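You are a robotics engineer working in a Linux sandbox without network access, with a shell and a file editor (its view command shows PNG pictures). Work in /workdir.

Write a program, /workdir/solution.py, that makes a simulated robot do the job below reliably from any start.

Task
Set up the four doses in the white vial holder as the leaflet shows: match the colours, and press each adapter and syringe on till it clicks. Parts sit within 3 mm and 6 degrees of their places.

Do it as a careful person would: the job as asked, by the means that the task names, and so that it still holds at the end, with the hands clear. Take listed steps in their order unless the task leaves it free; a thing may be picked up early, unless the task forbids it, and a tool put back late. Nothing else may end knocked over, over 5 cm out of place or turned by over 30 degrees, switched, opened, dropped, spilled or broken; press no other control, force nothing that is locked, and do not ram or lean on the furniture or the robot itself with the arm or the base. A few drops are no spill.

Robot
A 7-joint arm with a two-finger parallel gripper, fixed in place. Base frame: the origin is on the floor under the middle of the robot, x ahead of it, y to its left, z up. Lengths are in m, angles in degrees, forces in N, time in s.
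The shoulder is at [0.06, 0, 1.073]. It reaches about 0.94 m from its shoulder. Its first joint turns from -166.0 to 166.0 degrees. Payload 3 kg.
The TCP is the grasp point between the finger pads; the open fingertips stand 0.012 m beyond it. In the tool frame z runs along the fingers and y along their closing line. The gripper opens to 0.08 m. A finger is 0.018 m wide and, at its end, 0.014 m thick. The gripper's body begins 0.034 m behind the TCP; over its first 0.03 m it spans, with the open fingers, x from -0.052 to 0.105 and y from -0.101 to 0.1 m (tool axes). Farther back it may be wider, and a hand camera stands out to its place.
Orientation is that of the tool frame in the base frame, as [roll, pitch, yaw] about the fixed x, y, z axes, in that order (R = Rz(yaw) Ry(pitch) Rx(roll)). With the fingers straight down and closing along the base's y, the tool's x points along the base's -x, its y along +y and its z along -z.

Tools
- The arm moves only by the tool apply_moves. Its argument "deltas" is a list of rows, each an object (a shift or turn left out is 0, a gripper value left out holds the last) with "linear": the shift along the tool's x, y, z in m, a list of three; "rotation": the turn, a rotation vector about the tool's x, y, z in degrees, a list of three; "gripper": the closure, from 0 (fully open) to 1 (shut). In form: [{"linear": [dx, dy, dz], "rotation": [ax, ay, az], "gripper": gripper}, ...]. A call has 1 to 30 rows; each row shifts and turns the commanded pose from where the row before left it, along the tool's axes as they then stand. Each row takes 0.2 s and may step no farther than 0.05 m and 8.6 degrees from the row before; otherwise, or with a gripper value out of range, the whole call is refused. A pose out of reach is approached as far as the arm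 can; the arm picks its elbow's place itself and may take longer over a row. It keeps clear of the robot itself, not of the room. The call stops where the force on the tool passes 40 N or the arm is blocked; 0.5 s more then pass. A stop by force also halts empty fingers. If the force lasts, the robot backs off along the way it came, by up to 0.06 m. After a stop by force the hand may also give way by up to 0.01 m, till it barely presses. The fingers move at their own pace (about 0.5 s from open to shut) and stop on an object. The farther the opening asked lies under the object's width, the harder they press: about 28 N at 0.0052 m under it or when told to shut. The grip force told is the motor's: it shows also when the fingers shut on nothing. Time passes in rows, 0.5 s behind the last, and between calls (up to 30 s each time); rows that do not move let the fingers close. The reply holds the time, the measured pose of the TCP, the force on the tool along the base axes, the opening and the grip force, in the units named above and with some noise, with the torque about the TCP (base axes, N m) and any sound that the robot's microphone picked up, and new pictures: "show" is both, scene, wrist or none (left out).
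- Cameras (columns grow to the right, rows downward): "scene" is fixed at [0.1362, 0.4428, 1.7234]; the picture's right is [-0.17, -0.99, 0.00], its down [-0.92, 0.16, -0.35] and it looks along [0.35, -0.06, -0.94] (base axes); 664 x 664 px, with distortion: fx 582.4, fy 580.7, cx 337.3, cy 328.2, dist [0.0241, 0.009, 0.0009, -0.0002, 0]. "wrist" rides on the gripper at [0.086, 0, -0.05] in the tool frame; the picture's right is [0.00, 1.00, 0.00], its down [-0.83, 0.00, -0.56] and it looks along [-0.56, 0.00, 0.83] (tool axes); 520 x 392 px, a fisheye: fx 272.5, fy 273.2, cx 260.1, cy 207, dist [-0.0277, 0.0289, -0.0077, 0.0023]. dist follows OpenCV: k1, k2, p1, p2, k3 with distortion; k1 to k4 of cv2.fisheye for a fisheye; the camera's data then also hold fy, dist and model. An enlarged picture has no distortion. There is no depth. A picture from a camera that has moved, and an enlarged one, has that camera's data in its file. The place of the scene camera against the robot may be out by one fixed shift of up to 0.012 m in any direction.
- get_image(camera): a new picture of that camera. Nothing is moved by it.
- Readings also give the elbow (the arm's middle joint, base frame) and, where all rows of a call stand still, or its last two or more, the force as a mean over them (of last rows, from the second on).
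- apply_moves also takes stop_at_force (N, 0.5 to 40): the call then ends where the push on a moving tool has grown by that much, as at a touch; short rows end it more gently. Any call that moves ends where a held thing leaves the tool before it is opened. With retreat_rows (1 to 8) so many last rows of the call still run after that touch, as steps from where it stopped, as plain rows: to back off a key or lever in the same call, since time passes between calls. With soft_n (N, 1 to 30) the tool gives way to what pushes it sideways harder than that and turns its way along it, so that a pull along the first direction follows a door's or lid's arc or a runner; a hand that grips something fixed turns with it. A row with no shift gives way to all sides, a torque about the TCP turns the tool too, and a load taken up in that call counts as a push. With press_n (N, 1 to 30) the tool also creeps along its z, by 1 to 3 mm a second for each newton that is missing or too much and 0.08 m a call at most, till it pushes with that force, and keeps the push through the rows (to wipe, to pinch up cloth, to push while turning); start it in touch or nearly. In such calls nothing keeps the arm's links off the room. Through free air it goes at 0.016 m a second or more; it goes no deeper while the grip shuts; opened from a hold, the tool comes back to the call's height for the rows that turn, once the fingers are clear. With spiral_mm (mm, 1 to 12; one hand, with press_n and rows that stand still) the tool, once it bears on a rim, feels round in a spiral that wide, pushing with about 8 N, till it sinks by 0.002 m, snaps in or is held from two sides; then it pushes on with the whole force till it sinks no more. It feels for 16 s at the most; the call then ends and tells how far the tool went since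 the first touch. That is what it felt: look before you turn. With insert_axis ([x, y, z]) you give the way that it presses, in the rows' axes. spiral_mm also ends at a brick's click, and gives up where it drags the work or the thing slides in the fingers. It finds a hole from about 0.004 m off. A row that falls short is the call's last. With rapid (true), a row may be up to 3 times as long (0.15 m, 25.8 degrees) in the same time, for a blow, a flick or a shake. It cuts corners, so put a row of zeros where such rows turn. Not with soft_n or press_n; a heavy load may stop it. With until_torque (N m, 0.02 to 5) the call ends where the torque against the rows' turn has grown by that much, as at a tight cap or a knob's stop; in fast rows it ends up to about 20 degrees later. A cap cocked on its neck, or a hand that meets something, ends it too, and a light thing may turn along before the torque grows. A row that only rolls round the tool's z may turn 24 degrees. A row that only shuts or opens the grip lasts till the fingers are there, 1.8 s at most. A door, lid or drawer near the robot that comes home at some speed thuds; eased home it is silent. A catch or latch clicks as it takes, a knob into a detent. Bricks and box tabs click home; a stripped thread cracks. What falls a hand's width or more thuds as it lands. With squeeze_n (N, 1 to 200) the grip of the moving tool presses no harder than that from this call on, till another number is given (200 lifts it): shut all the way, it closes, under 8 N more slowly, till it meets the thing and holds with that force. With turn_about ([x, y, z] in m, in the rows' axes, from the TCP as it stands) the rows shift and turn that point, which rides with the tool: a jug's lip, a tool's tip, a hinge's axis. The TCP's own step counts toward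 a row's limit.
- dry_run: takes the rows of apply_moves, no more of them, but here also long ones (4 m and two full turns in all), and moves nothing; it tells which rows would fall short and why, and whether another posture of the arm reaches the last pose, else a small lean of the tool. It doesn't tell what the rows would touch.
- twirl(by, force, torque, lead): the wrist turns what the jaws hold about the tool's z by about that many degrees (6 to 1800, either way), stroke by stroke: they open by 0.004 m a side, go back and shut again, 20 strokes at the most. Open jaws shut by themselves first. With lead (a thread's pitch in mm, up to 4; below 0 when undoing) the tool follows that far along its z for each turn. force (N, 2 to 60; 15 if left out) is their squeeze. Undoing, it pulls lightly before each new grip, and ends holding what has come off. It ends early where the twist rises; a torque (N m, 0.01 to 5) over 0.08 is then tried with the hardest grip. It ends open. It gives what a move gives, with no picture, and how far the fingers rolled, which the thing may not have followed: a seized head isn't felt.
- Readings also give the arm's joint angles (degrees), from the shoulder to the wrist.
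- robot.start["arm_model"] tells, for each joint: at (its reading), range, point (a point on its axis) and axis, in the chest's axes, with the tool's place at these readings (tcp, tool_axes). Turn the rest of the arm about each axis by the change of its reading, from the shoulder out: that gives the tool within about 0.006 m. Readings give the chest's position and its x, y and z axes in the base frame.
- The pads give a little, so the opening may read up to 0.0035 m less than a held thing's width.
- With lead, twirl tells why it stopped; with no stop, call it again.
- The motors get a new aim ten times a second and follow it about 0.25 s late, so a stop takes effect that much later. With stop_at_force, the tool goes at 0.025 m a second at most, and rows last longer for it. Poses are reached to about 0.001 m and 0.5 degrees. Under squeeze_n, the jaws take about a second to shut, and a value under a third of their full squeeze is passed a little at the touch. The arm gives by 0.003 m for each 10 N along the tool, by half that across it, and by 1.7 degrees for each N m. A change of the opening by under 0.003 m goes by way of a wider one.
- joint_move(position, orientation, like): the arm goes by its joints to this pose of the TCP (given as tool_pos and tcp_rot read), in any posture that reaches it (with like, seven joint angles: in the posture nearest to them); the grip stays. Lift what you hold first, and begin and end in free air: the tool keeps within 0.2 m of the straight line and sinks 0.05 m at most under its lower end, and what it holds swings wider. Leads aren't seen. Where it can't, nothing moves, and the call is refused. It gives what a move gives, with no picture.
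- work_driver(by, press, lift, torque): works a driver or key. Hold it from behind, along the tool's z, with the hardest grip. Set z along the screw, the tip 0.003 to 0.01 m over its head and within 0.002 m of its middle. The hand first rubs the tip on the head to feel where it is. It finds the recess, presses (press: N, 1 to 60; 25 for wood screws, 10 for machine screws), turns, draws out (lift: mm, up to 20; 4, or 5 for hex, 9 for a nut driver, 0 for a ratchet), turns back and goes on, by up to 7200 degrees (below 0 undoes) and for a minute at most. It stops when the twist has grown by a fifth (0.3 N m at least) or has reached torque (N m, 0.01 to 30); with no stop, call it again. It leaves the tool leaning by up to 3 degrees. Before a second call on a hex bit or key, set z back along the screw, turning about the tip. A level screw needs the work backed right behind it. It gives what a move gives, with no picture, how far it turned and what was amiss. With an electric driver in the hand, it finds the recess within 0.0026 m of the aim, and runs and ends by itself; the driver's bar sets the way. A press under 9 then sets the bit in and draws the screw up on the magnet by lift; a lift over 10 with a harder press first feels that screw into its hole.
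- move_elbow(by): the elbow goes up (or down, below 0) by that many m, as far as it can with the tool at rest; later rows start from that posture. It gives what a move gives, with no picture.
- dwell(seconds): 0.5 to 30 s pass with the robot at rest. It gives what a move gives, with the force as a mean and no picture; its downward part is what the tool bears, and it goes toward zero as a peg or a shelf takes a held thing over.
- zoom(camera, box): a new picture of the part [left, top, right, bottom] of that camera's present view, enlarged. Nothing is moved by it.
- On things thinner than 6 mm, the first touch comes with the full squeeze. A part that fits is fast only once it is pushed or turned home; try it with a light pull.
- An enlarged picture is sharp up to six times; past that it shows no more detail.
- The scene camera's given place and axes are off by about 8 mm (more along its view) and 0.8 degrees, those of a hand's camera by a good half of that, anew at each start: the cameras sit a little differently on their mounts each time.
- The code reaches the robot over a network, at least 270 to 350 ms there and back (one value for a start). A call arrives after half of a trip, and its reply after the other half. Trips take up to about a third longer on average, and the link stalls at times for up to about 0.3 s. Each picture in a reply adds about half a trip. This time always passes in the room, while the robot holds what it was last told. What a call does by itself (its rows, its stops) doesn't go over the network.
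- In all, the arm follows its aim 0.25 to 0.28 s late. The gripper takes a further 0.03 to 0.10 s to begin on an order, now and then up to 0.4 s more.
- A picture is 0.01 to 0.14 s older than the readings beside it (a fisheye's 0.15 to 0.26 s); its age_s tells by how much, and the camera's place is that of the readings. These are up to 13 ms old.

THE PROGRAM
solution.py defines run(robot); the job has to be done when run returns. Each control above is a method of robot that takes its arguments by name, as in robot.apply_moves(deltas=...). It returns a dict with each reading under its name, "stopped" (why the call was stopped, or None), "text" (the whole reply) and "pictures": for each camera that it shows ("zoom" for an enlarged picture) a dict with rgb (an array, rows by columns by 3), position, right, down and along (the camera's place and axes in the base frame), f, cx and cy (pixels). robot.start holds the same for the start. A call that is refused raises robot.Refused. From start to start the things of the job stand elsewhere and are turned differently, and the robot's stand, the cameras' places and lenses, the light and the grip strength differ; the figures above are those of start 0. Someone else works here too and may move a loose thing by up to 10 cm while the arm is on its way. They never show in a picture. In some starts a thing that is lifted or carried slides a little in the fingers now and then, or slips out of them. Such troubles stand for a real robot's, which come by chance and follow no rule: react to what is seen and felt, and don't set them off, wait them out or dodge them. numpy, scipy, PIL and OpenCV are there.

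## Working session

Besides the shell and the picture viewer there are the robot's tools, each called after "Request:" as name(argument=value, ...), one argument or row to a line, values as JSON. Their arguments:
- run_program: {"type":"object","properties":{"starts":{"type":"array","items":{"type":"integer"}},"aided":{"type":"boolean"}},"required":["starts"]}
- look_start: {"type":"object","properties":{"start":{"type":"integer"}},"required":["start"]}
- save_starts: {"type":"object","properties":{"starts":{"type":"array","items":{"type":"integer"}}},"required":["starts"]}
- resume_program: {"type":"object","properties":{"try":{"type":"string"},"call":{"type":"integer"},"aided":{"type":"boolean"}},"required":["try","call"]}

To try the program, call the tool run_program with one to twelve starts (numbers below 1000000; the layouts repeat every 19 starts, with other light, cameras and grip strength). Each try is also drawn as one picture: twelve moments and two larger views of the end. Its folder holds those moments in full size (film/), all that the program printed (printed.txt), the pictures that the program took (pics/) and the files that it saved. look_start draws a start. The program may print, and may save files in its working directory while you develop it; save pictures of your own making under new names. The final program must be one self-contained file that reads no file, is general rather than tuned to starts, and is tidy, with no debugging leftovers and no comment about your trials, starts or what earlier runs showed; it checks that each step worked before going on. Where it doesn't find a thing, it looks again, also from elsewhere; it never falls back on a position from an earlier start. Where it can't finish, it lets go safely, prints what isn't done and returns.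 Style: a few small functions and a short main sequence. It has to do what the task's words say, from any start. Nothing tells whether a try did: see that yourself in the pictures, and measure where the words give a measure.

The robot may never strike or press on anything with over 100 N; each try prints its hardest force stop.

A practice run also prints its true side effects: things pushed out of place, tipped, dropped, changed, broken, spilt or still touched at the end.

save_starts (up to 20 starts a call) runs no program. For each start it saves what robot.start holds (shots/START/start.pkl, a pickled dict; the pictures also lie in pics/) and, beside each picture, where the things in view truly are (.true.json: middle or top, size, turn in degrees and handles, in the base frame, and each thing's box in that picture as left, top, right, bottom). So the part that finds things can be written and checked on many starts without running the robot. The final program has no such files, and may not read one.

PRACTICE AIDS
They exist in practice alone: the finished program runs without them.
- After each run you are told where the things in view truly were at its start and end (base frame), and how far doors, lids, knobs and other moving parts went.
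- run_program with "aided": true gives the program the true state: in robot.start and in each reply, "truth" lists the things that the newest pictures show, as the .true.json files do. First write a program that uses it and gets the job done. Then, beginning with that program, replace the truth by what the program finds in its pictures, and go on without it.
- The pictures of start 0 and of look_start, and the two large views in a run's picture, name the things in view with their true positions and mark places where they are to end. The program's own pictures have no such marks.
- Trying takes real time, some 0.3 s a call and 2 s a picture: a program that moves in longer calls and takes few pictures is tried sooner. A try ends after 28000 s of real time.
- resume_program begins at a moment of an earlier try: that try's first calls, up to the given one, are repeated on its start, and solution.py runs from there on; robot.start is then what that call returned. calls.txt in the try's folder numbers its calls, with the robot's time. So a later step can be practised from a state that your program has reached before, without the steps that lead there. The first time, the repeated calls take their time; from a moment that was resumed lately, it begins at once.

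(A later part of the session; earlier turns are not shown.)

```bash
cd /workdir; for k in vial plate adapter syringe; do echo $k $(cat runs/033*/notes.txt | grep "seated $k" | awk '{print $NF}' | sort -g | tail -6) / share $(cat runs/033*/notes.txt | grep "seated $k" | awk '{print $(NF-1)}' | sort -g | head -4); done; grep -n "IN_HAND\|clear" src/*.py | cut -c1-170; sed -n '/def move/,/def ease/p;/def withdraw/,/def look/p' src/a_core.py
```

```text
vial 0.0029 0.0032 0.0035 0.0036 0.0036 0.0037 / share 0.5600 0.5700 0.5900 0.6100
plate 0.0007 0.0007 0.0008 0.0010 0.0011 0.0012 / share 0.6800 0.7000 0.7100 0.7100
adapter 0.0018 0.0018 0.0018 0.0019 0.0021 0.0054 / share 0.6500 0.6700 0.6800 0.6900
syringe 0.0023 0.0024 0.0025 0.0025 0.0026 0.0029 / share 0.3000 0.4600 0.4800 0.4900
src/a_core.py:25:IN_HAND = {"vial": [0.002, 0.001, 0.003, 0.005, 0.05, 0.005], "plate": [0.002, 0.001, 0.003, 0.005, 0.05, 0.005],
src/a_core.py:32:# press: in N; turn: steps of yaw that leave it alike; clear: the share of its outline that shows in the fingers;
src/a_core.py:34:Kind = namedtuple("Kind", "rests seat depth grip opening width press turn clear profile")
src/a_core.py:278:        """Rises clear of the things; if the arm's posture bars that, it goes by its joints to where it began."""
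src/e_bench.py:25:        """Points on all that the hand has to keep clear of."""
src/e_bench.py:35:        """Rises, crosses no higher than is needed to clear all things, and comes down to the goal."""
src/f_work.py:46:    """Lifts the part clear and checks that it, and nothing more, came up."""
src/f_work.py:84:    best, held, clear = -np.inf, bench.held, KINDS[part.kind].clear
src/f_work.py:86:        share, seen = fit_part([view], part, view.tool @ slide @ bench.held, IN_HAND[part.kind], view.tool)
src/f_work.py:91:        if best > clear:
src/f_work.py:95:    if best > clear - 0.2:
src/f_work.py:116:    arm.sounds.clear()
    def move(self, *goals, step=0.04, width=None, rest=1, **options):
        """Goes through the poses; returns True if it got there without a stop."""
        path = [self.aim] + [T for a, b in zip((self.aim,) + goals, goals) for T in line(a, b, step)]
        rows = [{"linear": row[:3, 3].tolist(),
                 "rotation": Rotation.from_matrix(row[:3, :3]).as_rotvec(degrees=True).tolist()}
                for row in (inv(a) @ b for a, b in zip(path, path[1:]))] + [{} for _ in range(rest)]
        if width is not None:
            rows[0]["gripper"] = 1 - width / 0.08
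        for first in range(0, len(rows), 30):
            reply = self.call("apply_moves", deltas=rows[first:first + 30], **options)
            if reply["stopped"] or "out of reach" in reply["text"]:
                self.aim = self.pose
                return False
        self.aim = path[-1]
        return True

    def ease(self, goal, stages=3):
    def withdraw(self):
        """Rises clear of the things; if the arm's posture bars that, it goes by its joints to where it began."""
        if not self.move(reachable(shifted(self.aim, max(TABLE + 0.27 - self.aim[2, 3], 0) * UP)), rest=0):
            start = self.robot.start
            with suppress(Trouble):
                self.call("joint_move", position=start["tool_pos"], orientation=start["tcp_rot"], like=start["joint angles"])
            self.aim = self.pose

    def look(self, box=None):
```

```bash
cd /workdir && ls && wc -l src/*.py && cat src/a_core.py
```

```text
__pycache__
base.py
build.sh
dev.py
e1.py
e10.py
e11.py
e12.py
e13.py
e14.py
e15.py
e16.py
e17.py
e2.py
e3.py
e4.py
e5.py
e6.py
e7.py
e8.py
e9.py
geo.py
mont.py
notes.txt
pics
rep.py
runs
shots
solution.py
src
start0
sub.py
t1.py
t10.py
t11.py
t12.py
t13.py
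t14.py
t15.py
t16.py
t17.py
t18.py
t19.py
t2.py
t20.py
t21.py
t22.py
t23.py
t24.py
t25.py
t26.py
t27.py
t28.py
t29.py
t3.py
t30.py
t31.py
t32.py
t33.py
t34.py
t35.py
t36.py
t37.py
t38.py
t39.py
t4.py
t40.py
t41.py
t42.py
t43.py
t44.py
t45.py
t46.py
t47.py
t48.py
t49.py
t5.py
t50.py
t51.py
t52.py
t53.py
t54.py
t55.py
t56.py
t57.py
t58.py
t59.py
t6.py
t60.py
t61.py
t7.py
t8.py
t9.py
tmp
  314 src/a_core.py
  145 src/b_sight.py
  147 src/c_parts.py
   66 src/d_room.py
  109 src/e_bench.py
  316 src/f_work.py
   20 src/y_drop.py
    7 src/y_exp.py
   25 src/y_piv.py
   36 src/y_tip.py
   41 src/z_dev.py
 1226 total
"""Sets up the four doses: vials into their wells, neck plate, adapters, syringes.

Lengths are in m and angles in degrees unless a name says otherwise. A pose is a 4 x 4 matrix.
"""
from collections import namedtuple
from contextlib import suppress
from functools import cache, cached_property

import cv2
import numpy as np
from scipy.ndimage import gaussian_filter1d
from scipy.optimize import least_squares
from scipy.spatial.transform import Rotation

UP = np.array([0.0, 0.0, 1.0])
SHOULDER = np.array([0.06, 0.0, 1.073])
TABLE = 0.74
HOLDER_TOP = 0.022
WELLS = (np.arange(4) - 1.5) * 0.062
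POSTS = (-0.131, 0.131)
LABEL = -0.0319
PLATE_TOP = 0.013
FLAT = [0.01, 0.01, 1e-9, 1e-9, 1e-9, 0.05]
STANDING = [0.005, 0.005, 0.0005, 0.015, 0.015, 1e-9]
IN_HAND = {"vial": [0.002, 0.001, 0.003, 0.005, 0.05, 0.005], "plate": [0.002, 0.001, 0.003, 0.005, 0.05, 0.005],
           "adapter": [0.0005, 0.001, 0.0005, 0.005, 0.006, 0.005], "syringe": [0.002, 0.001, 0.003, 0.005, 0.05, 0.1]}
SEATED = [0.003, 0.003, 0.003, 0.03, 0.03, 1e-9]
ROOM, CLASH = 0.003, 0.008

# rests: heights over the table at which the part may stand, the usual one first; seat: its height in its place;
# depth: how far it goes in; grip: height of the TCP over its foot; opening, width: of the fingers round it and on it;
# press: in N; turn: steps of yaw that leave it alike; clear: the share of its outline that shows in the fingers;
# profile: radii and the heights up to which they hold.
Kind = namedtuple("Kind", "rests seat depth grip opening width press turn clear profile")
KINDS = {
    "vial": Kind((0, 0.006, 0.022), 0.006, 0.016, 0.069, 0.036, 0.0195, 12, 10, 0.83, [(0.021, 0.053), (0.01, 0.069)]),
    "plate": Kind((0, 0.0525, 0.0645), 0.0525, 0.016, 0.0145, 0.066, 0.0507, 10, 180, 0.58, None),
    "adapter": Kind((0, 0.022, 0.0655, 0.074), 0.067, 0.008, 0.035, 0.03, 0.014, 24, 10, 0.72,
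                    [(0.0145, 0.018), (0.0075, 0.034)]),
    "syringe": Kind((0.006, 0.097), 0.092, 0.009, 0.109, 0.028, 0.0102, 12, 180, 0.85, [(0.014, 0.092), (0.009, 0.13)]),
}
Part = namedtuple("Part", "kind colour")
PLATE = Part("plate", None)
PARTS = [Part(kind, colour) for kind in KINDS for colour in ([None] if kind == "plate" else range(4))]
CLICKING = ("adapter", "syringe")

# Places of the hand to look from, in the holder's frame: along it, behind it, height, yaw and lean.
OVERVIEW = [(0, -0.1, 0.3, -90, 15), (0.18, -0.1, 0.32, -90, 20), (0.2, 0.06, 0.32, -90, 20), (0.12, 0.05, 0.32, -30, 25),
            (0, 0.06, 0.32, -90, 0), (-0.18, 0.06, 0.3, -130, 15), (-0.16, -0.1, 0.3, -90, 20)]
CLOSE_UPS = [(-0.03, 0, 0.17, -165, 0), (-0.04, -0.03, 0.17, -130, 20), (0, 0.03, 0.2, -90, -15),
             (0.02, -0.03, 0.17, -60, 20), (0.04, 0, 0.19, -10, 0)]
FRONT = [(-0.06, -0.1, 0.27, -115, -10), (0.06, -0.1, 0.27, -65, -10)]
WIDE, MIDDLE, NEAR = [110, 40, 410, 340], [110, 70, 410, 370], [145, 162, 375, 392]


class Trouble(Exception):
    """A step did not work."""


# ---------------------------------------------------------------- poses

def pose(xyz=(0, 0, 0), yaw=0.0, pitch=0.0, roll=0.0):
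    T = np.eye(4)
    T[:3, :3] = Rotation.from_euler("xyz", [roll, pitch, yaw], degrees=True).as_matrix()
    T[:3, 3] = xyz
    return T


def nudge(step):
    """The pose for a shift and a rotation vector in radians."""
    T = pose(step[:3])
    T[:3, :3] = Rotation.from_rotvec(step[3:]).as_matrix()
    return T


def hand(xyz, yaw, lean=0.0):
    """Fingers down, the camera's side towards yaw; lean turns the fingers towards that side."""
    return pose(xyz, yaw, -lean, 180)


def put(T, points):
    return np.asarray(points, float) @ T[:3, :3].T + T[:3, 3]


def shifted(T, by):
    return pose(by) @ T


def yaw_of(T):
    return np.degrees(np.arctan2(T[1, 0], T[0, 0]))


def tilt_of(T):
    """The angle between the pose's z and the vertical, up or down."""
    return np.degrees(np.arccos(min(abs(T[2, 2]), 1)))


def unit(v):
    return v / (np.linalg.norm(v, axis=-1, keepdims=True) + 1e-12)


inv = np.linalg.inv
WORK_AREA = pose((0.4, 0.3, TABLE)), 0.4
SLIDES = [pose((x, 0, z), pitch=tilt)
          for tilt in (0, -8, 8) for x in (0, -0.004, 0.004) for z in (0, 0.004, -0.003, 0.008, 0.013)]
LYING = pose((0, 0, 0.021), pitch=90)
MOUNT = pose((0.086, 0, -0.05), pitch=-34.08) @ pose(yaw=90)


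# ---------------------------------------------------------------- pictures

class Lens:
    """What has been learnt about a camera: its mounting error and how it shows the colours."""

    def __init__(self):
        self.error, self.white, self.colours, self.table = np.zeros(6), None, None, None


class View:
    """A picture with its camera, and maps of what shows in it."""

    def __init__(self, picture, lens, opening=None):
        self.data, self.lens, self.opening = picture, lens, opening
        axes = np.array([picture["right"], picture["down"], picture["along"]]).T
        self.given = pose(picture["position"])
        self.given[:3, :3] = Rotation.from_matrix(axes).as_matrix()

    @property
    def camera(self):
        return self.given @ nudge(self.lens.error)

    @property
    def tool(self):
        return self.given @ inv(MOUNT)

    @cached_property
    def rgb(self):
        rgb = self.data["rgb"].astype(np.float32)
        return rgb / (np.percentile(rgb.min(2), 97) if self.lens.white is None else self.lens.white)

    @cached_property
    def pale(self):
        return np.minimum(self.rgb.min(2), 1.1)

    @cached_property
    def vivid(self):
        return np.ptp(self.rgb, axis=2) / (self.rgb.max(2) + 0.05)

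    @cached_property
    def hue(self):
        return chroma(cv2.GaussianBlur(self.rgb, (0, 0), 0.7))

    @cached_property
    def covered(self):
        """How much each pixel differs from the bare table (0 to 1)."""
        return np.minimum(np.linalg.norm(self.hue - self.lens.table, axis=2) / np.linalg.norm(self.lens.table), 1)

    @cached_property
    def sharp(self):
        """How much each pixel lies on an edge (0 to 1)."""
        smooth = cv2.GaussianBlur(self.rgb, (0, 0), 0.8)
        slope = np.linalg.norm(np.hypot(cv2.Sobel(smooth, -1, 1, 0), cv2.Sobel(smooth, -1, 0, 1)), axis=2)
        return slope / (slope + 0.25)

    @cached_property
    def tints(self):
        """For each of the four colours, how much each pixel is like it (0 to 1)."""
        hue, colours = self.hue, self.lens.colours
        strength, match = hue @ colours.T / (colours ** 2).sum(1), unit(hue) @ unit(colours).T
        return np.clip(strength / 0.3 - 1.1, 0, 1) * np.clip((match - 0.88) / 0.07, 0, 1)

    def project(self, points):
        d = self.data
        x, y, z = np.moveaxis(put(inv(self.camera), points), -1, 0)
        centre = np.array([d["cx"], d["cy"]])
        if d.get("model") == "fisheye":
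            r = np.hypot(x, y) + 1e-12
            angle = np.minimum(np.arctan2(r, z), 1.5)
            gain, centre = angle * np.polyval([*d["dist"][::-1], 1], angle ** 2) / r, centre - 0.5
        else:
            gain = 1 / np.maximum(z, 1e-3)
            if "dist" in d:
                gain = gain * np.polyval([d["dist"][1], d["dist"][0], 1], (x * x + y * y) * gain ** 2)
        return np.stack([x * gain * d["f"], y * gain * d.get("fy", d["f"])], -1) + centre

    def sample(self, image, points):
        """The image's values where these points show; NaN outside the picture."""
        return pixels(image, self.project(points))

    def hidden(self, points):
        """Which points lie behind the fingers."""
        if self.opening is None:
            return np.zeros(points.shape[:-1], bool)
        x, y, z = np.moveaxis(put(inv(self.tool), points) - MOUNT[:3, 3], -1, 0)
        part = -0.077 / np.minimum(x, -1e-6)
        return (part < 1) & (part * z < 0.064) & (part * np.abs(y) > 0.38 * self.opening)


def pixels(image, at):
    """The image's values at these places; NaN outside it."""
    values = cv2.remap(image, at.reshape(-1, *at.shape[-2:]).astype(np.float32), None, cv2.INTER_LINEAR,
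                       borderValue=[np.nan] * 4)
    return values.reshape(at.shape[:-1] + image.shape[2:])


def chroma(rgb):
    level = np.log(rgb + 0.04)
    return level - level.mean(-1, keepdims=True)


# ---------------------------------------------------------------- the arm

class Arm:
    """Keeps track of the commanded pose, the newest readings and what was heard."""

    def __init__(self, robot):
        self.robot, self.lens = robot, Lens()
        self.state, self.sounds = robot.start, []
        self.aim = self.pose

    @property
    def pose(self):
        roll, pitch, yaw = self.state["tcp_rot"]
        return pose(self.state["tool_pos"], yaw, pitch, roll)

    @property
    def width(self):
        return self.state["grip_width"]

    def call(self, control, **arguments):
        try:
            reply = getattr(self.robot, control)(**arguments)
        except self.robot.Refused as refusal:
            raise Trouble(f"the robot refused: {refusal}")
        if "tool_pos" in reply:
            self.state = reply
        if "heard" in reply:
            self.sounds.append(str(reply["heard"]))
        return reply

    def move(self, *goals, step=0.04, width=None, rest=1, **options):
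        """Goes through the poses; returns True if it got there without a stop."""
        path = [self.aim] + [T for a, b in zip((self.aim,) + goals, goals) for T in line(a, b, step)]
        rows = [{"linear": row[:3, 3].tolist(),
                 "rotation": Rotation.from_matrix(row[:3, :3]).as_rotvec(degrees=True).tolist()}
                for row in (inv(a) @ b for a, b in zip(path, path[1:]))] + [{} for _ in range(rest)]
        if width is not None:
            rows[0]["gripper"] = 1 - width / 0.08
        for first in range(0, len(rows), 30):
            reply = self.call("apply_moves", deltas=rows[first:first + 30], **options)
            if reply["stopped"] or "out of reach" in reply["text"]:
                self.aim = self.pose
                return False
        self.aim = path[-1]
        return True

    def ease(self, goal, stages=3):
        """Comes to the goal in stages, each from the measured pose, to make up for friction; False at a touch."""
        for left in range(stages, 0, -1):
            self.aim = self.pose
            stage = shifted(goal, (self.aim - goal)[2, 3] * (1 - 1 / left) * UP)
            if not self.move(stage, step=0.004, rest=0, stop_at_force=5):
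                return False
        self.aim = self.pose
        return True

    def feel(self, goal, force, step=0.003):
        """Goes down to the goal, or till the push has grown by force; returns True if it met something."""
        met = not self.move(goal, step=step, stop_at_force=force)
        if met:
            self.aim = shifted(goal, (self.pose - goal)[2, 3] * UP)
        return met

    def rise(self, height, step=0.02, rest=0):
        return self.move(shifted(self.aim, height * UP), step=step, rest=rest)

    def withdraw(self):
        """Rises clear of the things; if the arm's posture bars that, it goes by its joints to where it began."""
        if not self.move(reachable(shifted(self.aim, max(TABLE + 0.27 - self.aim[2, 3], 0) * UP)), rest=0):
            start = self.robot.start
            with suppress(Trouble):
                self.call("joint_move", position=start["tool_pos"], orientation=start["tcp_rot"], like=start["joint angles"])
            self.aim = self.pose

    def look(self, box=None):
        if box is None:
            return View(self.call("get_image", camera="wrist")["pictures"]["wrist"], self.lens, self.width)
        return View(self.call("zoom", camera="wrist", box=box)["pictures"]["zoom"], self.lens, self.width)


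def easiest_yaw(T):
    """The yaw at which the last joint is in the middle of its range, for a tool at this place."""
    x, y, _ = T[:3, 3] - SHOULDER
    return np.degrees(np.arctan2(y, x)) + 225


def wrist_yaw(T):
    """The tool's yaw, counted so that it runs without a jump over the last joint's range."""
    middle = easiest_yaw(T)
    return (yaw_of(T) - middle + 180) % 360 - 180 + middle


def line(start, goal, step):
    """Poses along a straight line up to the goal, turning the way round that the last joint allows."""
    turn = wrist_yaw(goal) - wrist_yaw(start)
    rest = Rotation.from_matrix((inv(pose(yaw=turn) @ start) @ goal)[:3, :3]).as_rotvec()
    shift = goal[:3, 3] - start[:3, 3]
    count = int(max(1, np.ceil(np.linalg.norm(shift) / step),
                    np.ceil((abs(turn) + np.degrees(np.linalg.norm(rest))) / 8.4)))
    poses = []
    for part in np.arange(1, count + 1) / count:
        poses.append(pose(yaw=turn * part) @ start @ nudge([0, 0, 0, *rest * part]))
        poses[-1][:3, 3] = start[:3, 3] + shift * part
    return poses
```

```bash
cd /workdir && cat src/b_sight.py src/c_parts.py
```

```text
# ---------------------------------------------------------------- matching shapes

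def grid(frame, half, pitch):
    """A square of points in the frame's x-y plane."""
    line = np.arange(-round(half / pitch), round(half / pitch) + 1) * pitch
    x, y = np.meshgrid(line, line)
    return put(frame, np.stack([x, y, 0 * x], -1))


def best_of(finds):
    """The pair of a score and a pose that has the best score."""
    return max(finds, key=lambda find: find[0])


def mean_over(image, mask):
    return cv2.filter2D(image.astype(np.float32), -1, (mask / mask.sum()).astype(np.float32))


def best_pose(layers, frame, reach, pitch, yaws, size=0.17):
    """Slides and turns a flat shape round the frame; returns the best score and its pose.

    Each layer is a function that gives a map's values at points and one that gives the shape's weights.
    """
    points = grid(frame, reach + size, pitch)
    near = np.abs(put(inv(frame), points)).max(-1) <= reach
    images = [values(points).astype(np.float32) for values, _ in layers]
    best = (-np.inf, frame)
    for yaw in yaws:
        u, v, _ = np.moveaxis(grid(pose(yaw=-yaw), size, pitch), -1, 0)
        score = sum(cv2.filter2D(np.nan_to_num(image), -1, weights(u, v).astype(np.float32))
                    for image, (_, weights) in zip(images, layers))
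        at = np.unravel_index(np.where(near, score, -np.inf).argmax(), score.shape)
        if score[at] > best[0]:
            best = (score[at], pose(points[at], yaw_of(frame) + yaw))
    return best


def contrast(plus, *minus):
    return plus / plus.sum() - sum(mask / mask.sum() for mask in minus) / len(minus)


def circle(centre, radius, count=32):
    """Points and directions of an outline; the brighter side lies outside, or inside if radius < 0."""
    angle = np.arange(count) * 2 * np.pi / count
    out = np.stack([np.cos(angle), np.sin(angle), 0 * angle], 1)
    return np.hstack([centre + radius * out, np.cross(out, UP)])


def rectangle(centre, length, breadth, counts=(8, 3)):
    sides = []
    for out in np.array([[0, 1, 0], [0, -1, 0], [1, 0, 0], [-1, 0, 0]]):
        along = np.cross(out, UP)
        for part in np.linspace(-0.8, 0.8, counts[abs(out[0])]):
            sides.append([*(centre + (out + part * along) * [length / 2, breadth / 2, 0]), *along])
    return np.array(sides)


def edges(view, image, T, outline, reach):
    """Seeks the outline, set at pose T, up to reach to either side; returns a measure of misfit.

    The measure takes a new pose and gives each edge point's distance from it, in m at the thing.
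    """
    points = put(T, outline[:, :3])
    at = view.project(points)
    along = unit(view.project(put(T, outline[:, :3] + 1e-4 * outline[:, 3:])) - at)
    across = np.stack([along[:, 1], -along[:, 0]], 1)
    scale = view.data["f"] / np.linalg.norm(points - view.camera[:3, 3], axis=1).mean()
    steps = np.arange(-round(2 * reach * scale) - 5, round(2 * reach * scale) + 6) / 2
    line = at[:, None] + steps[:, None] * across[:, None]
    profile = np.mean([pixels(image, line + side * along[:, None]) for side in (-1, 0, 1)], 0)
    slope = gaussian_filter1d(profile, 1.6, axis=1, order=1, mode="nearest")
    if image.ndim == 3:
        slope = np.linalg.norm(slope, axis=2)
    peak = np.nan_to_num(slope)[:, 4:-4].argmax(1) + 4
    a, b, c = (slope[np.arange(len(peak)), peak + k] for k in (-1, 0, 1))
    seen = (b > 0.008) & (b >= a) & (b >= c)
    offset = steps[peak] + 0.25 * (a - c) / np.minimum(a - 2 * b + c, -1e-9)
    found = at + offset[:, None] * across
    return lambda T: ((view.project(put(T, outline[:, :3])) - found) * across).sum(1)[seen] / scale


def solve(misfit, spread, start=0.0):
    """The best step, each of whose values is expected to lie within its spread; stray edges count for little."""
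    def costs(x):
        error = misfit(x * spread) / 2e-4
        return np.append(np.sign(error) * np.sqrt(0.5 * np.log1p(error ** 2)), x)
    return least_squares(costs, start / np.array(spread), method="lm").x * spread


# ---------------------------------------------------------------- the holder

def holder_shape(u, v):
    """Masks of the holder's coloured parts, of its white top and of the table round it."""
    du = np.where(np.abs(u) < 0.124, np.abs(u % 0.062 - 0.031), 1)
    marks = [(np.hypot(du, v) < 0.015 + m) | ((du < 0.02 + m / 2) & (np.abs(v - LABEL) < 0.005 + m / 2))
             for m in (0, 0.008)]
    within = [(np.abs(u) < 0.145 + m) & (np.abs(v) < 0.042 + m) for m in (-0.002, 0.006, 0.018)]
    return marks[0], within[0] & ~marks[1], within[2] & ~within[1]


def spot_holder(view, frame, reach, pitch, yaws):
    def weights(order):
        return lambda u, v: contrast(*(holder_shape(u, v)[k] for k in order))
    layers = [(lambda points: view.sample(view.pale, points + HOLDER_TOP * UP), weights((1, 0, 2))),
              (lambda points: view.sample(view.vivid, points + HOLDER_TOP * UP), weights((0, 1, 2)))]
    return best_pose(layers, frame, reach, pitch, yaws)


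HOLDER_OUTLINE = np.vstack([circle([u, 0, HOLDER_TOP], 0.0215) for u in WELLS]
                           + [rectangle([u, LABEL, HOLDER_TOP], 0.0437, 0.0127) for u in WELLS])


def calibrate(views, holder):
    """Fits the hand camera's mounting error to the pictures; returns the holder's exact pose and the misfit left."""
    lens = views[0].lens
    starts = [spot_holder(view, holder, 0.03, 0.002, range(-4, 5)) for view in views]
    pairs = [(view, T) for view, (score, T) in zip(views, starts) if score > 0.5]
    if len(pairs) < 4:
        return holder, np.inf
    for reach in (0.003, 0.0015, 0.001):
        misfits = [edges(view, view.pale, T, HOLDER_OUTLINE, reach) for view, T in pairs]

        def misfit(x):
            lens.error = x[6:]
            return np.concatenate([measure(holder @ nudge(x[:6])) for measure in misfits])
        step = solve(misfit, FLAT + [0.004] * 3 + [0.007] * 3)
        rest = np.median(np.abs(misfit(step)))
        holder = holder @ nudge(step[:6])
        pairs = [(view, holder) for view, _ in pairs]
    return holder, rest


def learn_colours(views, holder):
    """Takes white from the holder's top, the four colours from its labels and the table's from beside it."""
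    def colour(spots):
        points = put(holder, [(u, v, HOLDER_TOP) for u, v in spots])
        return np.nanmedian([view.sample(np.float32(view.data["rgb"]), points) for view in views], (0, 1))
    lens = views[0].lens
    lens.white = colour([(u, v) for u in (-0.062, 0, 0.062) for v in (-0.015, 0, 0.015, 0.03)])
    lens.colours = chroma(np.array([colour([(u + du, LABEL) for du in (-0.012, 0, 0.012)]) for u in WELLS])
                          / lens.white)
    around = [(u, v) for u in np.arange(-0.2, 0.15, 0.01) for v in np.arange(-0.2, -0.05, 0.01)]
    lens.table = chroma(colour(around) / lens.white)


# ---------------------------------------------------------------- the loose parts

def evidence(view, kind, points, pitch):
    """How much the picture looks as if a part stood at each point: by its top, and by each colour."""
    @cache
    def shows(height, out=0.0, angle=0):
        side = put(pose(yaw=angle), unit((view.camera[:3, 3] - points) * [1, 1, 0]))
        spots = points + height * UP + out * side
        return np.where(view.hidden(spots)[..., None], -9, view.project(spots))

    def ring(image, height, inner, outer):
        radius = np.linalg.norm(grid(pose(), outer + pitch, pitch), axis=-1)
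        mask = np.clip(np.minimum(outer - radius, radius - (inner or -1)) / pitch + 0.5, 0, 1)
        values = pixels(image, shows(height))
        return mean_over(np.nan_to_num(values), mask) + 0 * values

    def front(image, height, out):
        return np.mean([pixels(image, shows(height, out, angle)) for angle in (-45, 0, 45)], 0)

    pale, tints = view.pale, view.tints
    if kind == "vial":
        top = np.minimum((ring(pale, 0.0685, 0.0055, 0.009) - ring(pale, 0.0685, 0, 0.003)) / 0.12,
                         (0.25 - ring(view.vivid, 0.0685, 0, 0.009)) / 0.1)
        hues = (front(tints, 0.0375, 0.021) - np.maximum(front(tints, 0.015, 0.021), front(tints, 0.0685, 0.006))) / 0.5
    elif kind == "adapter":
        dark = np.maximum(ring(pale, 0.034, 0, 0.003), ring(pale, 0.034, 0.009, 0.012))
        top = (ring(pale, 0.034, 0.0048, 0.007) - dark) / 0.15
        hues = (front(tints, 0.018, 0.012) - ring(tints, 0.018, 0.02, 0.024)) / 0.6
    else:
        top = (ring(pale, 0.0915, 0.007, 0.011) - ring(pale, 0.0915, 0.017, 0.021)) / 0.12
        hues = (ring(tints, 0.13, 0, 0.008) - ring(tints, 0.13, 0.011, 0.015)) / 0.7
    return np.clip([top, *np.moveaxis(hues, -1, 0)], -0.3, 1)


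def spot_parts(views, kind, frame, reach, pitch=0.002):
    """For each colour, the best score and pose of a part that stands on the frame's plane."""
    if kind == "plate":
        score, plate = spot_plate(views, frame, reach, pitch, range(-90, 90, 2))
        return {None: (score / 0.55, plate)}
    points = grid(frame, reach + 0.03, pitch)
    signs = np.array([evidence(view, kind, points, pitch) for view in views])
    signs = np.maximum(np.nansum(signs, 0), 0) / (np.isfinite(signs).sum(0) + 0.7)
    near = np.abs(put(inv(frame), points)).max(-1) <= reach
    scores = np.sqrt(signs[0] * signs[1:]) * near
    return [(score.max(), pose(points[np.unravel_index(score.argmax(), score.shape)], yaw_of(frame))) for score in scores]


def merged(views, image_of, height):
    """A function that gives the mean, over the pictures, of a map at points raised by height."""
    def values(points):
        points = points + height * UP
        seen = np.array([np.where(view.hidden(points), np.nan, view.sample(image_of(view), points)) for view in views])
        return np.nansum(seen, 0) / np.maximum(np.isfinite(seen).sum(0), 1)
    return values


def spot_plate(views, frame, reach, pitch, yaws):
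    def weights(u, v):
        hole = np.min([np.hypot(u - well, v) for well in WELLS], 0) - 0.0125
        rim = np.maximum(np.abs(u) - 0.141, np.abs(v) - 0.0255)
        plain = (hole > 0.004) & (rim < -0.004)
        return (contrast(np.abs(hole) < 0.8 * pitch, plain) + contrast(np.abs(rim) < 0.8 * pitch, plain)) / 2
    return best_pose([(merged(views, lambda view: view.sharp, PLATE_TOP), weights)], frame, reach, pitch, yaws)


def spot_fallen(views, colour, holder):
    """The best score and pose of a vial that lies on the table, found by its band and the white label under it."""
    def strip(u, v, low, high):
        return (u > low) & (u < high) & (np.abs(v) < 0.016)

    def band(u, v):
        return contrast(strip(u, v, -0.008, 0.008), strip(u, v, -0.03, -0.013), strip(u, v, 0.013, 0.024))

    def label(u, v):
        return 0.3 * contrast(strip(u, v, -0.028, -0.013), strip(u, v, -0.008, 0.02))

    def beside_holder(image_of):
        values = merged(views, image_of, 0.033)
        return lambda points: values(points) * (np.abs(put(inv(holder), points))[..., :2] > (0.15, 0.047)).any(-1)
    layers = [(beside_holder(lambda view: view.tints[..., colour]), band),
              (beside_holder(lambda view: view.pale * view.covered), label)]
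    score, middle = best_pose(layers, holder, 0.34, 0.002, range(0, 360, 10), 0.036)
    return score / 1.3, middle @ pose((-0.037, 0, 0)) @ LYING


def spot_leaflet(views, holder):
    """The middle of the leaflet's foot, with y pointing the way that it leans."""
    def weights(u, v):
        board = (np.abs(u) < 0.21) & (v > 0) & (v < 0.02)
        return contrast(board, (np.abs(u) < 0.225) & (np.abs(v) < 0.02) & ~board)
    layers = [(merged(views, lambda view: view.covered * view.pale, 0), weights)]
    return best_pose(layers, holder @ pose((0, 0.25, 0)), 0.15, 0.003, range(-30, 31), 0.23)


def arc(eye, radius, height, angles):
    """Points of a rim, their angles counted from the eye's side; brighter within and above if radius > 0."""
    out = np.array([put(pose(yaw=angle), unit(eye * [1, 1, 0])) for angle in angles])
    return np.hstack([abs(radius) * out + height * UP, np.sign(radius) * np.cross(UP, out)])


def sides(eye, radius, low, high):
    """The two edges of a cylinder as the eye sees them; brighter within."""
    limit = np.degrees(np.arccos(min(radius / np.hypot(*eye[:2]), 0.9)))
    points = np.vstack([arc(eye, radius, height, (-limit, limit))[:, :3] for height in np.linspace(low, high, 8)])
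    return np.hstack([points, np.sign(np.cross(eye, points) * UP)])


def outlines(view, part, T):
    """Pairs of a map and an outline by which the part can be measured."""
    if part == PLATE:
        rims = [circle([u, 0, PLATE_TOP], 0.0125) for u in WELLS]
        return [(view.rgb, np.vstack(rims + [rectangle([0, 0, PLATE_TOP], 0.282, 0.051, (24, 4))]))]
    colour, eye = view.lens.colours[part.colour], put(inv(T), view.camera[:3, 3])
    strength, front = view.hue @ colour / (colour @ colour), np.linspace(-60, 60, 21)
    if part.kind == "vial":
        band = [arc(eye, 0.0211, 0.0275, front), arc(eye, -0.0211, 0.04675, 0.75 * front), sides(eye, 0.0212, 0.03, 0.045)]
        return [(strength, np.vstack(band)), (view.pale, circle([0, 0, 0.0691], 0.00435))]
    if part.kind == "adapter":
        skirt = [arc(eye, 0.0143, 0.0002, front), sides(eye, 0.01435, 0.001, 0.007), arc(eye, -0.0075, 0.021, front)]
        tops = [arc(eye, 0.0143, 0.0178, front[::2]), arc(eye, 0.0073, 0.0339, np.append(front[::2], 180 + front[::2]))]
        return [(np.minimum(strength, 0.75), np.vstack(skirt)), (view.rgb, np.vstack(tops))]
    band = [arc(eye, 0.0079, 0.0511, front), sides(eye, 0.008, 0.054, 0.072), arc(eye, -0.014, 0.0868, front[::2] / 5)]
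    cap = [arc(eye, 0.009, 0.1297, np.append(front, 180 + 1.4 * front)), arc(eye, 0.009, 0.1273, (-80, -70, -60, 60, 70, 80))]
    flange = [(np.sign(eye[0]) * x, y, 0.0895, 1, 0, 0) for x in np.linspace(-0.002, 0.008, 8) for y in (-0.0084, 0.0084)]
    return [(strength, np.vstack(band)), (view.rgb, np.vstack(cap + flange))]


def fit_part(views, part, T, spread, about=None, reaches=(0.004, 0.002, 0.001)):
    """Sets the part's pose by its outline; returns the share of the outline in view that fits, and the pose.

    The spread tells how far it may be shifted and turned in the frame about, which is its own if none is given.
    """
    about, step = T if about is None else about, np.zeros(6)

    def moved(x):
        return about @ nudge(x) @ inv(about) @ T

    def misfit(x):
        return np.concatenate([measure(moved(x)) for measure in misfits])
    for reach in reaches:
        shapes = [(view, *pair) for view in views for pair in outlines(view, part, moved(step))]
        misfits = [edges(view, image, moved(step), outline, reach) for view, image, outline in shapes]
        step = solve(misfit, spread, step)
    in_view = sum(np.isfinite(view.sample(view.pale, put(moved(step), outline[:, :3]))).sum() for view, _, outline in shapes)
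    return (np.abs(misfit(step)) < 0.0005).sum() / max(in_view, 40), moved(step)
```

```bash
cd /workdir && cat src/d_room.py src/e_bench.py
```

```text
# ---------------------------------------------------------------- room for the hand

def column(radius, top):
    """Points on an upright cylinder that stands at the origin."""
    rim = np.vstack([circle(np.zeros(3), radius, 12)[:, :3], np.zeros(3)])
    return np.vstack([rim + rise * UP for rise in np.linspace(0, top, int(top / 0.008) + 2)])


def slab(length, breadth, top):
    """Points on the top of a box that stands at the origin."""
    u, v = np.meshgrid(*(np.linspace(-size / 2, size / 2, int(size / 0.008) + 2) for size in (length, breadth)))
    return np.stack([u.ravel(), v.ravel(), top + 0 * u.ravel()], 1)


@cache
def shape(kind):
    """Points on a part, in its own frame."""
    if kind == "plate":
        return np.vstack([slab(0.282, 0.051, top) for top in (0, PLATE_TOP)])
    return np.vstack([column(radius, top) for radius, top in KINDS[kind].profile])


def bounds(points):
    """The box round the points, by its middle and half size."""
    low, high = points.min(0, keepdims=True), points.max(0, keepdims=True)
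    return (low + high) / 2, (high - low) / 2


def hand_boxes(opening):
    """The hand in the tool frame: fingers, body, camera and wrist, each box by its middle and half size."""
    finger = np.array([[(-0.010, 0, -0.006), (0.010, 0.015, 0.012)],
                       [(-0.011, 0, -0.016), (0.011, 0.022, -0.006)],
                       [(-0.011, 0, -0.036), (0.011, 0.027, -0.016)]]) + (0, opening / 2, 0)
    body = np.array([[(-0.024, -0.103, -0.05), (0.024, 0.103, -0.034)],
                     [(-0.033, -0.103, -0.11), (0.033, 0.103, -0.048)],
                     [(0.0, -0.025, -0.11), (0.106, 0.025, -0.05)],
                     [(-0.055, -0.06, -0.3), (0.11, 0.06, -0.06)]])
    corners = np.vstack([finger, finger * (1, -1, 1), body])
    return corners.mean(1), np.ptp(corners, axis=1) / 2


def gap(T, boxes, points):
    """The least distance from the boxes, set at pose T, to the points; below 0 where they overlap."""
    out = np.abs(put(inv(T), points)[:, None] - boxes[0]) - boxes[1]
    return (np.linalg.norm(np.maximum(out, 0), axis=2) + np.minimum(out.max(2), 0)).min()


def stretch(T):
    """By how much the pose is too far from the shoulder (above 0) or too near it (below 0)."""
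    flange = put(T, (0, 0, -0.21)) - SHOULDER
    x, y, z = flange @ T[:3, :3]
    return max(np.hypot(np.hypot(x, y) - 0.088, z) - 0.708, 0) + min(np.hypot(*flange[:2]) - 0.315, 0)


def in_reach(T):
    """Whether the arm gets to this pose, and a little above it, with its last joint well within its range."""
    return abs(wrist_yaw(T) - easiest_yaw(T)) < 145 and not stretch(T) and not stretch(shifted(T, 0.07 * UP))


def reachable(T):
    """The pose, drawn in or pushed out as far as the arm needs."""
    for _ in range(4):
        T = shifted(T, -stretch(T) * unit((T[:3, 3] - SHOULDER) * [1, 1, 0]))
    return T


# ---------------------------------------------------------------- the bench

class Bench:
    """What is known of the things on the table, and the looks that tell it."""

    def __init__(self, arm):
        self.arm = arm
        self.holder = self.leaflet = self.stand_yaw = None
        self.places, self.done = {}, set()
        self.load = self.held = self.opening = None

    @property
    def holding(self):
        return self.load is not None and self.arm.width > KINDS[self.load.kind].width / 2

    def seat(self, part):
        return self.holder @ pose((0 if part == PLATE else WELLS[part.colour], 0, KINDS[part.kind].seat))

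    def in_stand(self):
        return [part for part, T in self.places.items() if part.kind == "syringe" and T[2, 3] < TABLE + 0.05]

    def obstacles(self, without=None):
        """Points on all that the hand has to keep clear of."""
        post = np.vstack([column(0.0065, 0.063), column(0.004, 0.077)])
        points = [put(self.holder, np.vstack([slab(0.29, 0.084, HOLDER_TOP)] + [post + (u, 0, 0) for u in POSTS]))]
        points += [put(T, shape(part.kind)) for part, T in self.places.items() if part != without]
        points += [put(self.places[part], slab(0.06, 0.056, 0.034)) for part in self.in_stand()]
        if self.leaflet is not None:
            points.append(put(self.leaflet @ pose((0, -0.005, 0), roll=70), slab(0.42, 0.28, 0) + (0, 0.14, 0)))
        return np.vstack(points)

    def travel(self, goal, width=None):
        """Rises, crosses no higher than is needed to clear all things, and comes down to the goal."""
        arm, points = self.arm, self.obstacles(self.load)
        bodies = [(np.eye(4), hand_boxes(max(arm.width, width or 0)))]
        if self.load:
            bodies.append((self.held, bounds(shape(self.load.kind))))
        for height in np.arange(max(arm.aim[2, 3], goal[2, 3]), TABLE + 0.4, 0.01):
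            ends = [reachable(shifted(T, (height - T[2, 3]) * UP)) for T in (arm.aim, goal)]
            near = points[points[:, 2] > height - 0.16]
            if not len(near) or all(gap(T @ at, boxes, near) > 0.012 for T in line(*ends, 0.02) for at, boxes in bodies):
                break
        arrived = arm.move(*ends, goal, step=0.02 if self.load else 0.04, width=width, rest=2)
        if self.load and not self.holding:
            raise Trouble("it slipped out")
        if not arrived:
            raise Trouble("the arm was stopped on its way")

    def look_from(self, spots, box=None, aside=(0, 0)):
        views = []
        for u, v, height, yaw, lean in spots:
            self.travel(reachable(self.holder @ hand((u + aside[0], v + aside[1], height), yaw, lean)), width=0.08)
            views.append(self.arm.look(box))
        return views

    def find_holder(self):
        """Finds the holder roughly from afar, then exactly with the hand's camera; swings the arm to look again."""
        arm, home = self.arm, self.arm.aim
        for swing in (-30, 20, -60, 0):
            score, self.holder = best_of(spot_holder(View(picture, Lens()), *WORK_AREA, 0.005, range(0, 360, 3))
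                                         for picture in arm.state["pictures"].values())
            if score > 0.7:
                views = self.look_from(OVERVIEW + CLOSE_UPS)
                self.holder, misfit = calibrate(views[len(OVERVIEW):], self.holder)
                debug("holder", self.holder[:3, 3], yaw_of(self.holder), misfit, self.arm.lens.error, score)
                if misfit < 0.0004:
                    learn_colours(views[len(OVERVIEW):], self.holder)
                    return self.take_stock([View(view.data, view.lens, view.opening) for view in views])
            arm.rise(home[2, 3] - arm.aim[2, 3])
            arm.move(pose(SHOULDER, swing) @ shifted(home, -SHOULDER), rest=2, show="both")
        raise Trouble("the holder was not found")

    def take_stock(self, views):
        """Notes where the leaflet is, and all parts that are not yet in their places."""
        score, leaflet = spot_leaflet(views, self.holder)
        if score > 0.35:
            self.leaflet = leaflet
        self.places = {part: self.places[part] for part in self.done}
        for kind in KINDS:
            wanted = [part for part in PARTS if part.kind == kind and part not in self.done]
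            found = [spot_parts(views, kind, shifted(self.holder, rest * UP), 0.16 if k else 0.34)
                     for k, rest in enumerate(KINDS[kind].rests) if wanted]
            for part in wanted:
                score, place = best_of(finds[part.colour] for finds in found)
                debug("  stock", *part, [round(float(finds[part.colour][0]), 2) for finds in found])
                if score < 0.7 and kind == "vial":
                    score, place = best_of([(score, place), spot_fallen(views, part.colour, self.holder)])
                    debug("  fallen", score, place[:3, 3], place[:3, 2])
                if score > 0.5:
                    self.places[part] = place
        row = [self.places[part][:3, 3] for part in self.in_stand()]
        if len(row) > (1 if self.stand_yaw is None else 2):
            along = np.linalg.svd(row - np.mean(row, 0))[2][0]
            self.stand_yaw = np.degrees(np.arctan2(along[0], -along[1]))
        if self.stand_yaw is not None:
            self.places.update({part: pose(self.places[part][:3, 3], self.stand_yaw) for part in self.in_stand()})

    def amiss(self, parts):
        """Looks at the holder from its front; returns those of the parts that do not show in their seats."""
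        views = self.look_from(FRONT, MIDDLE)

        def seated(part):
            share, seen = fit_part(views, part, self.seat(part), SEATED)
            off = np.linalg.norm(put(seen, shape(part.kind)) - put(self.seat(part), shape(part.kind)), axis=1).max()
            debug("  seated", *part, round(share, 2), off)
            return share > 0.3 and off < 0.006
        return [part for part in parts if not seated(part)]
```

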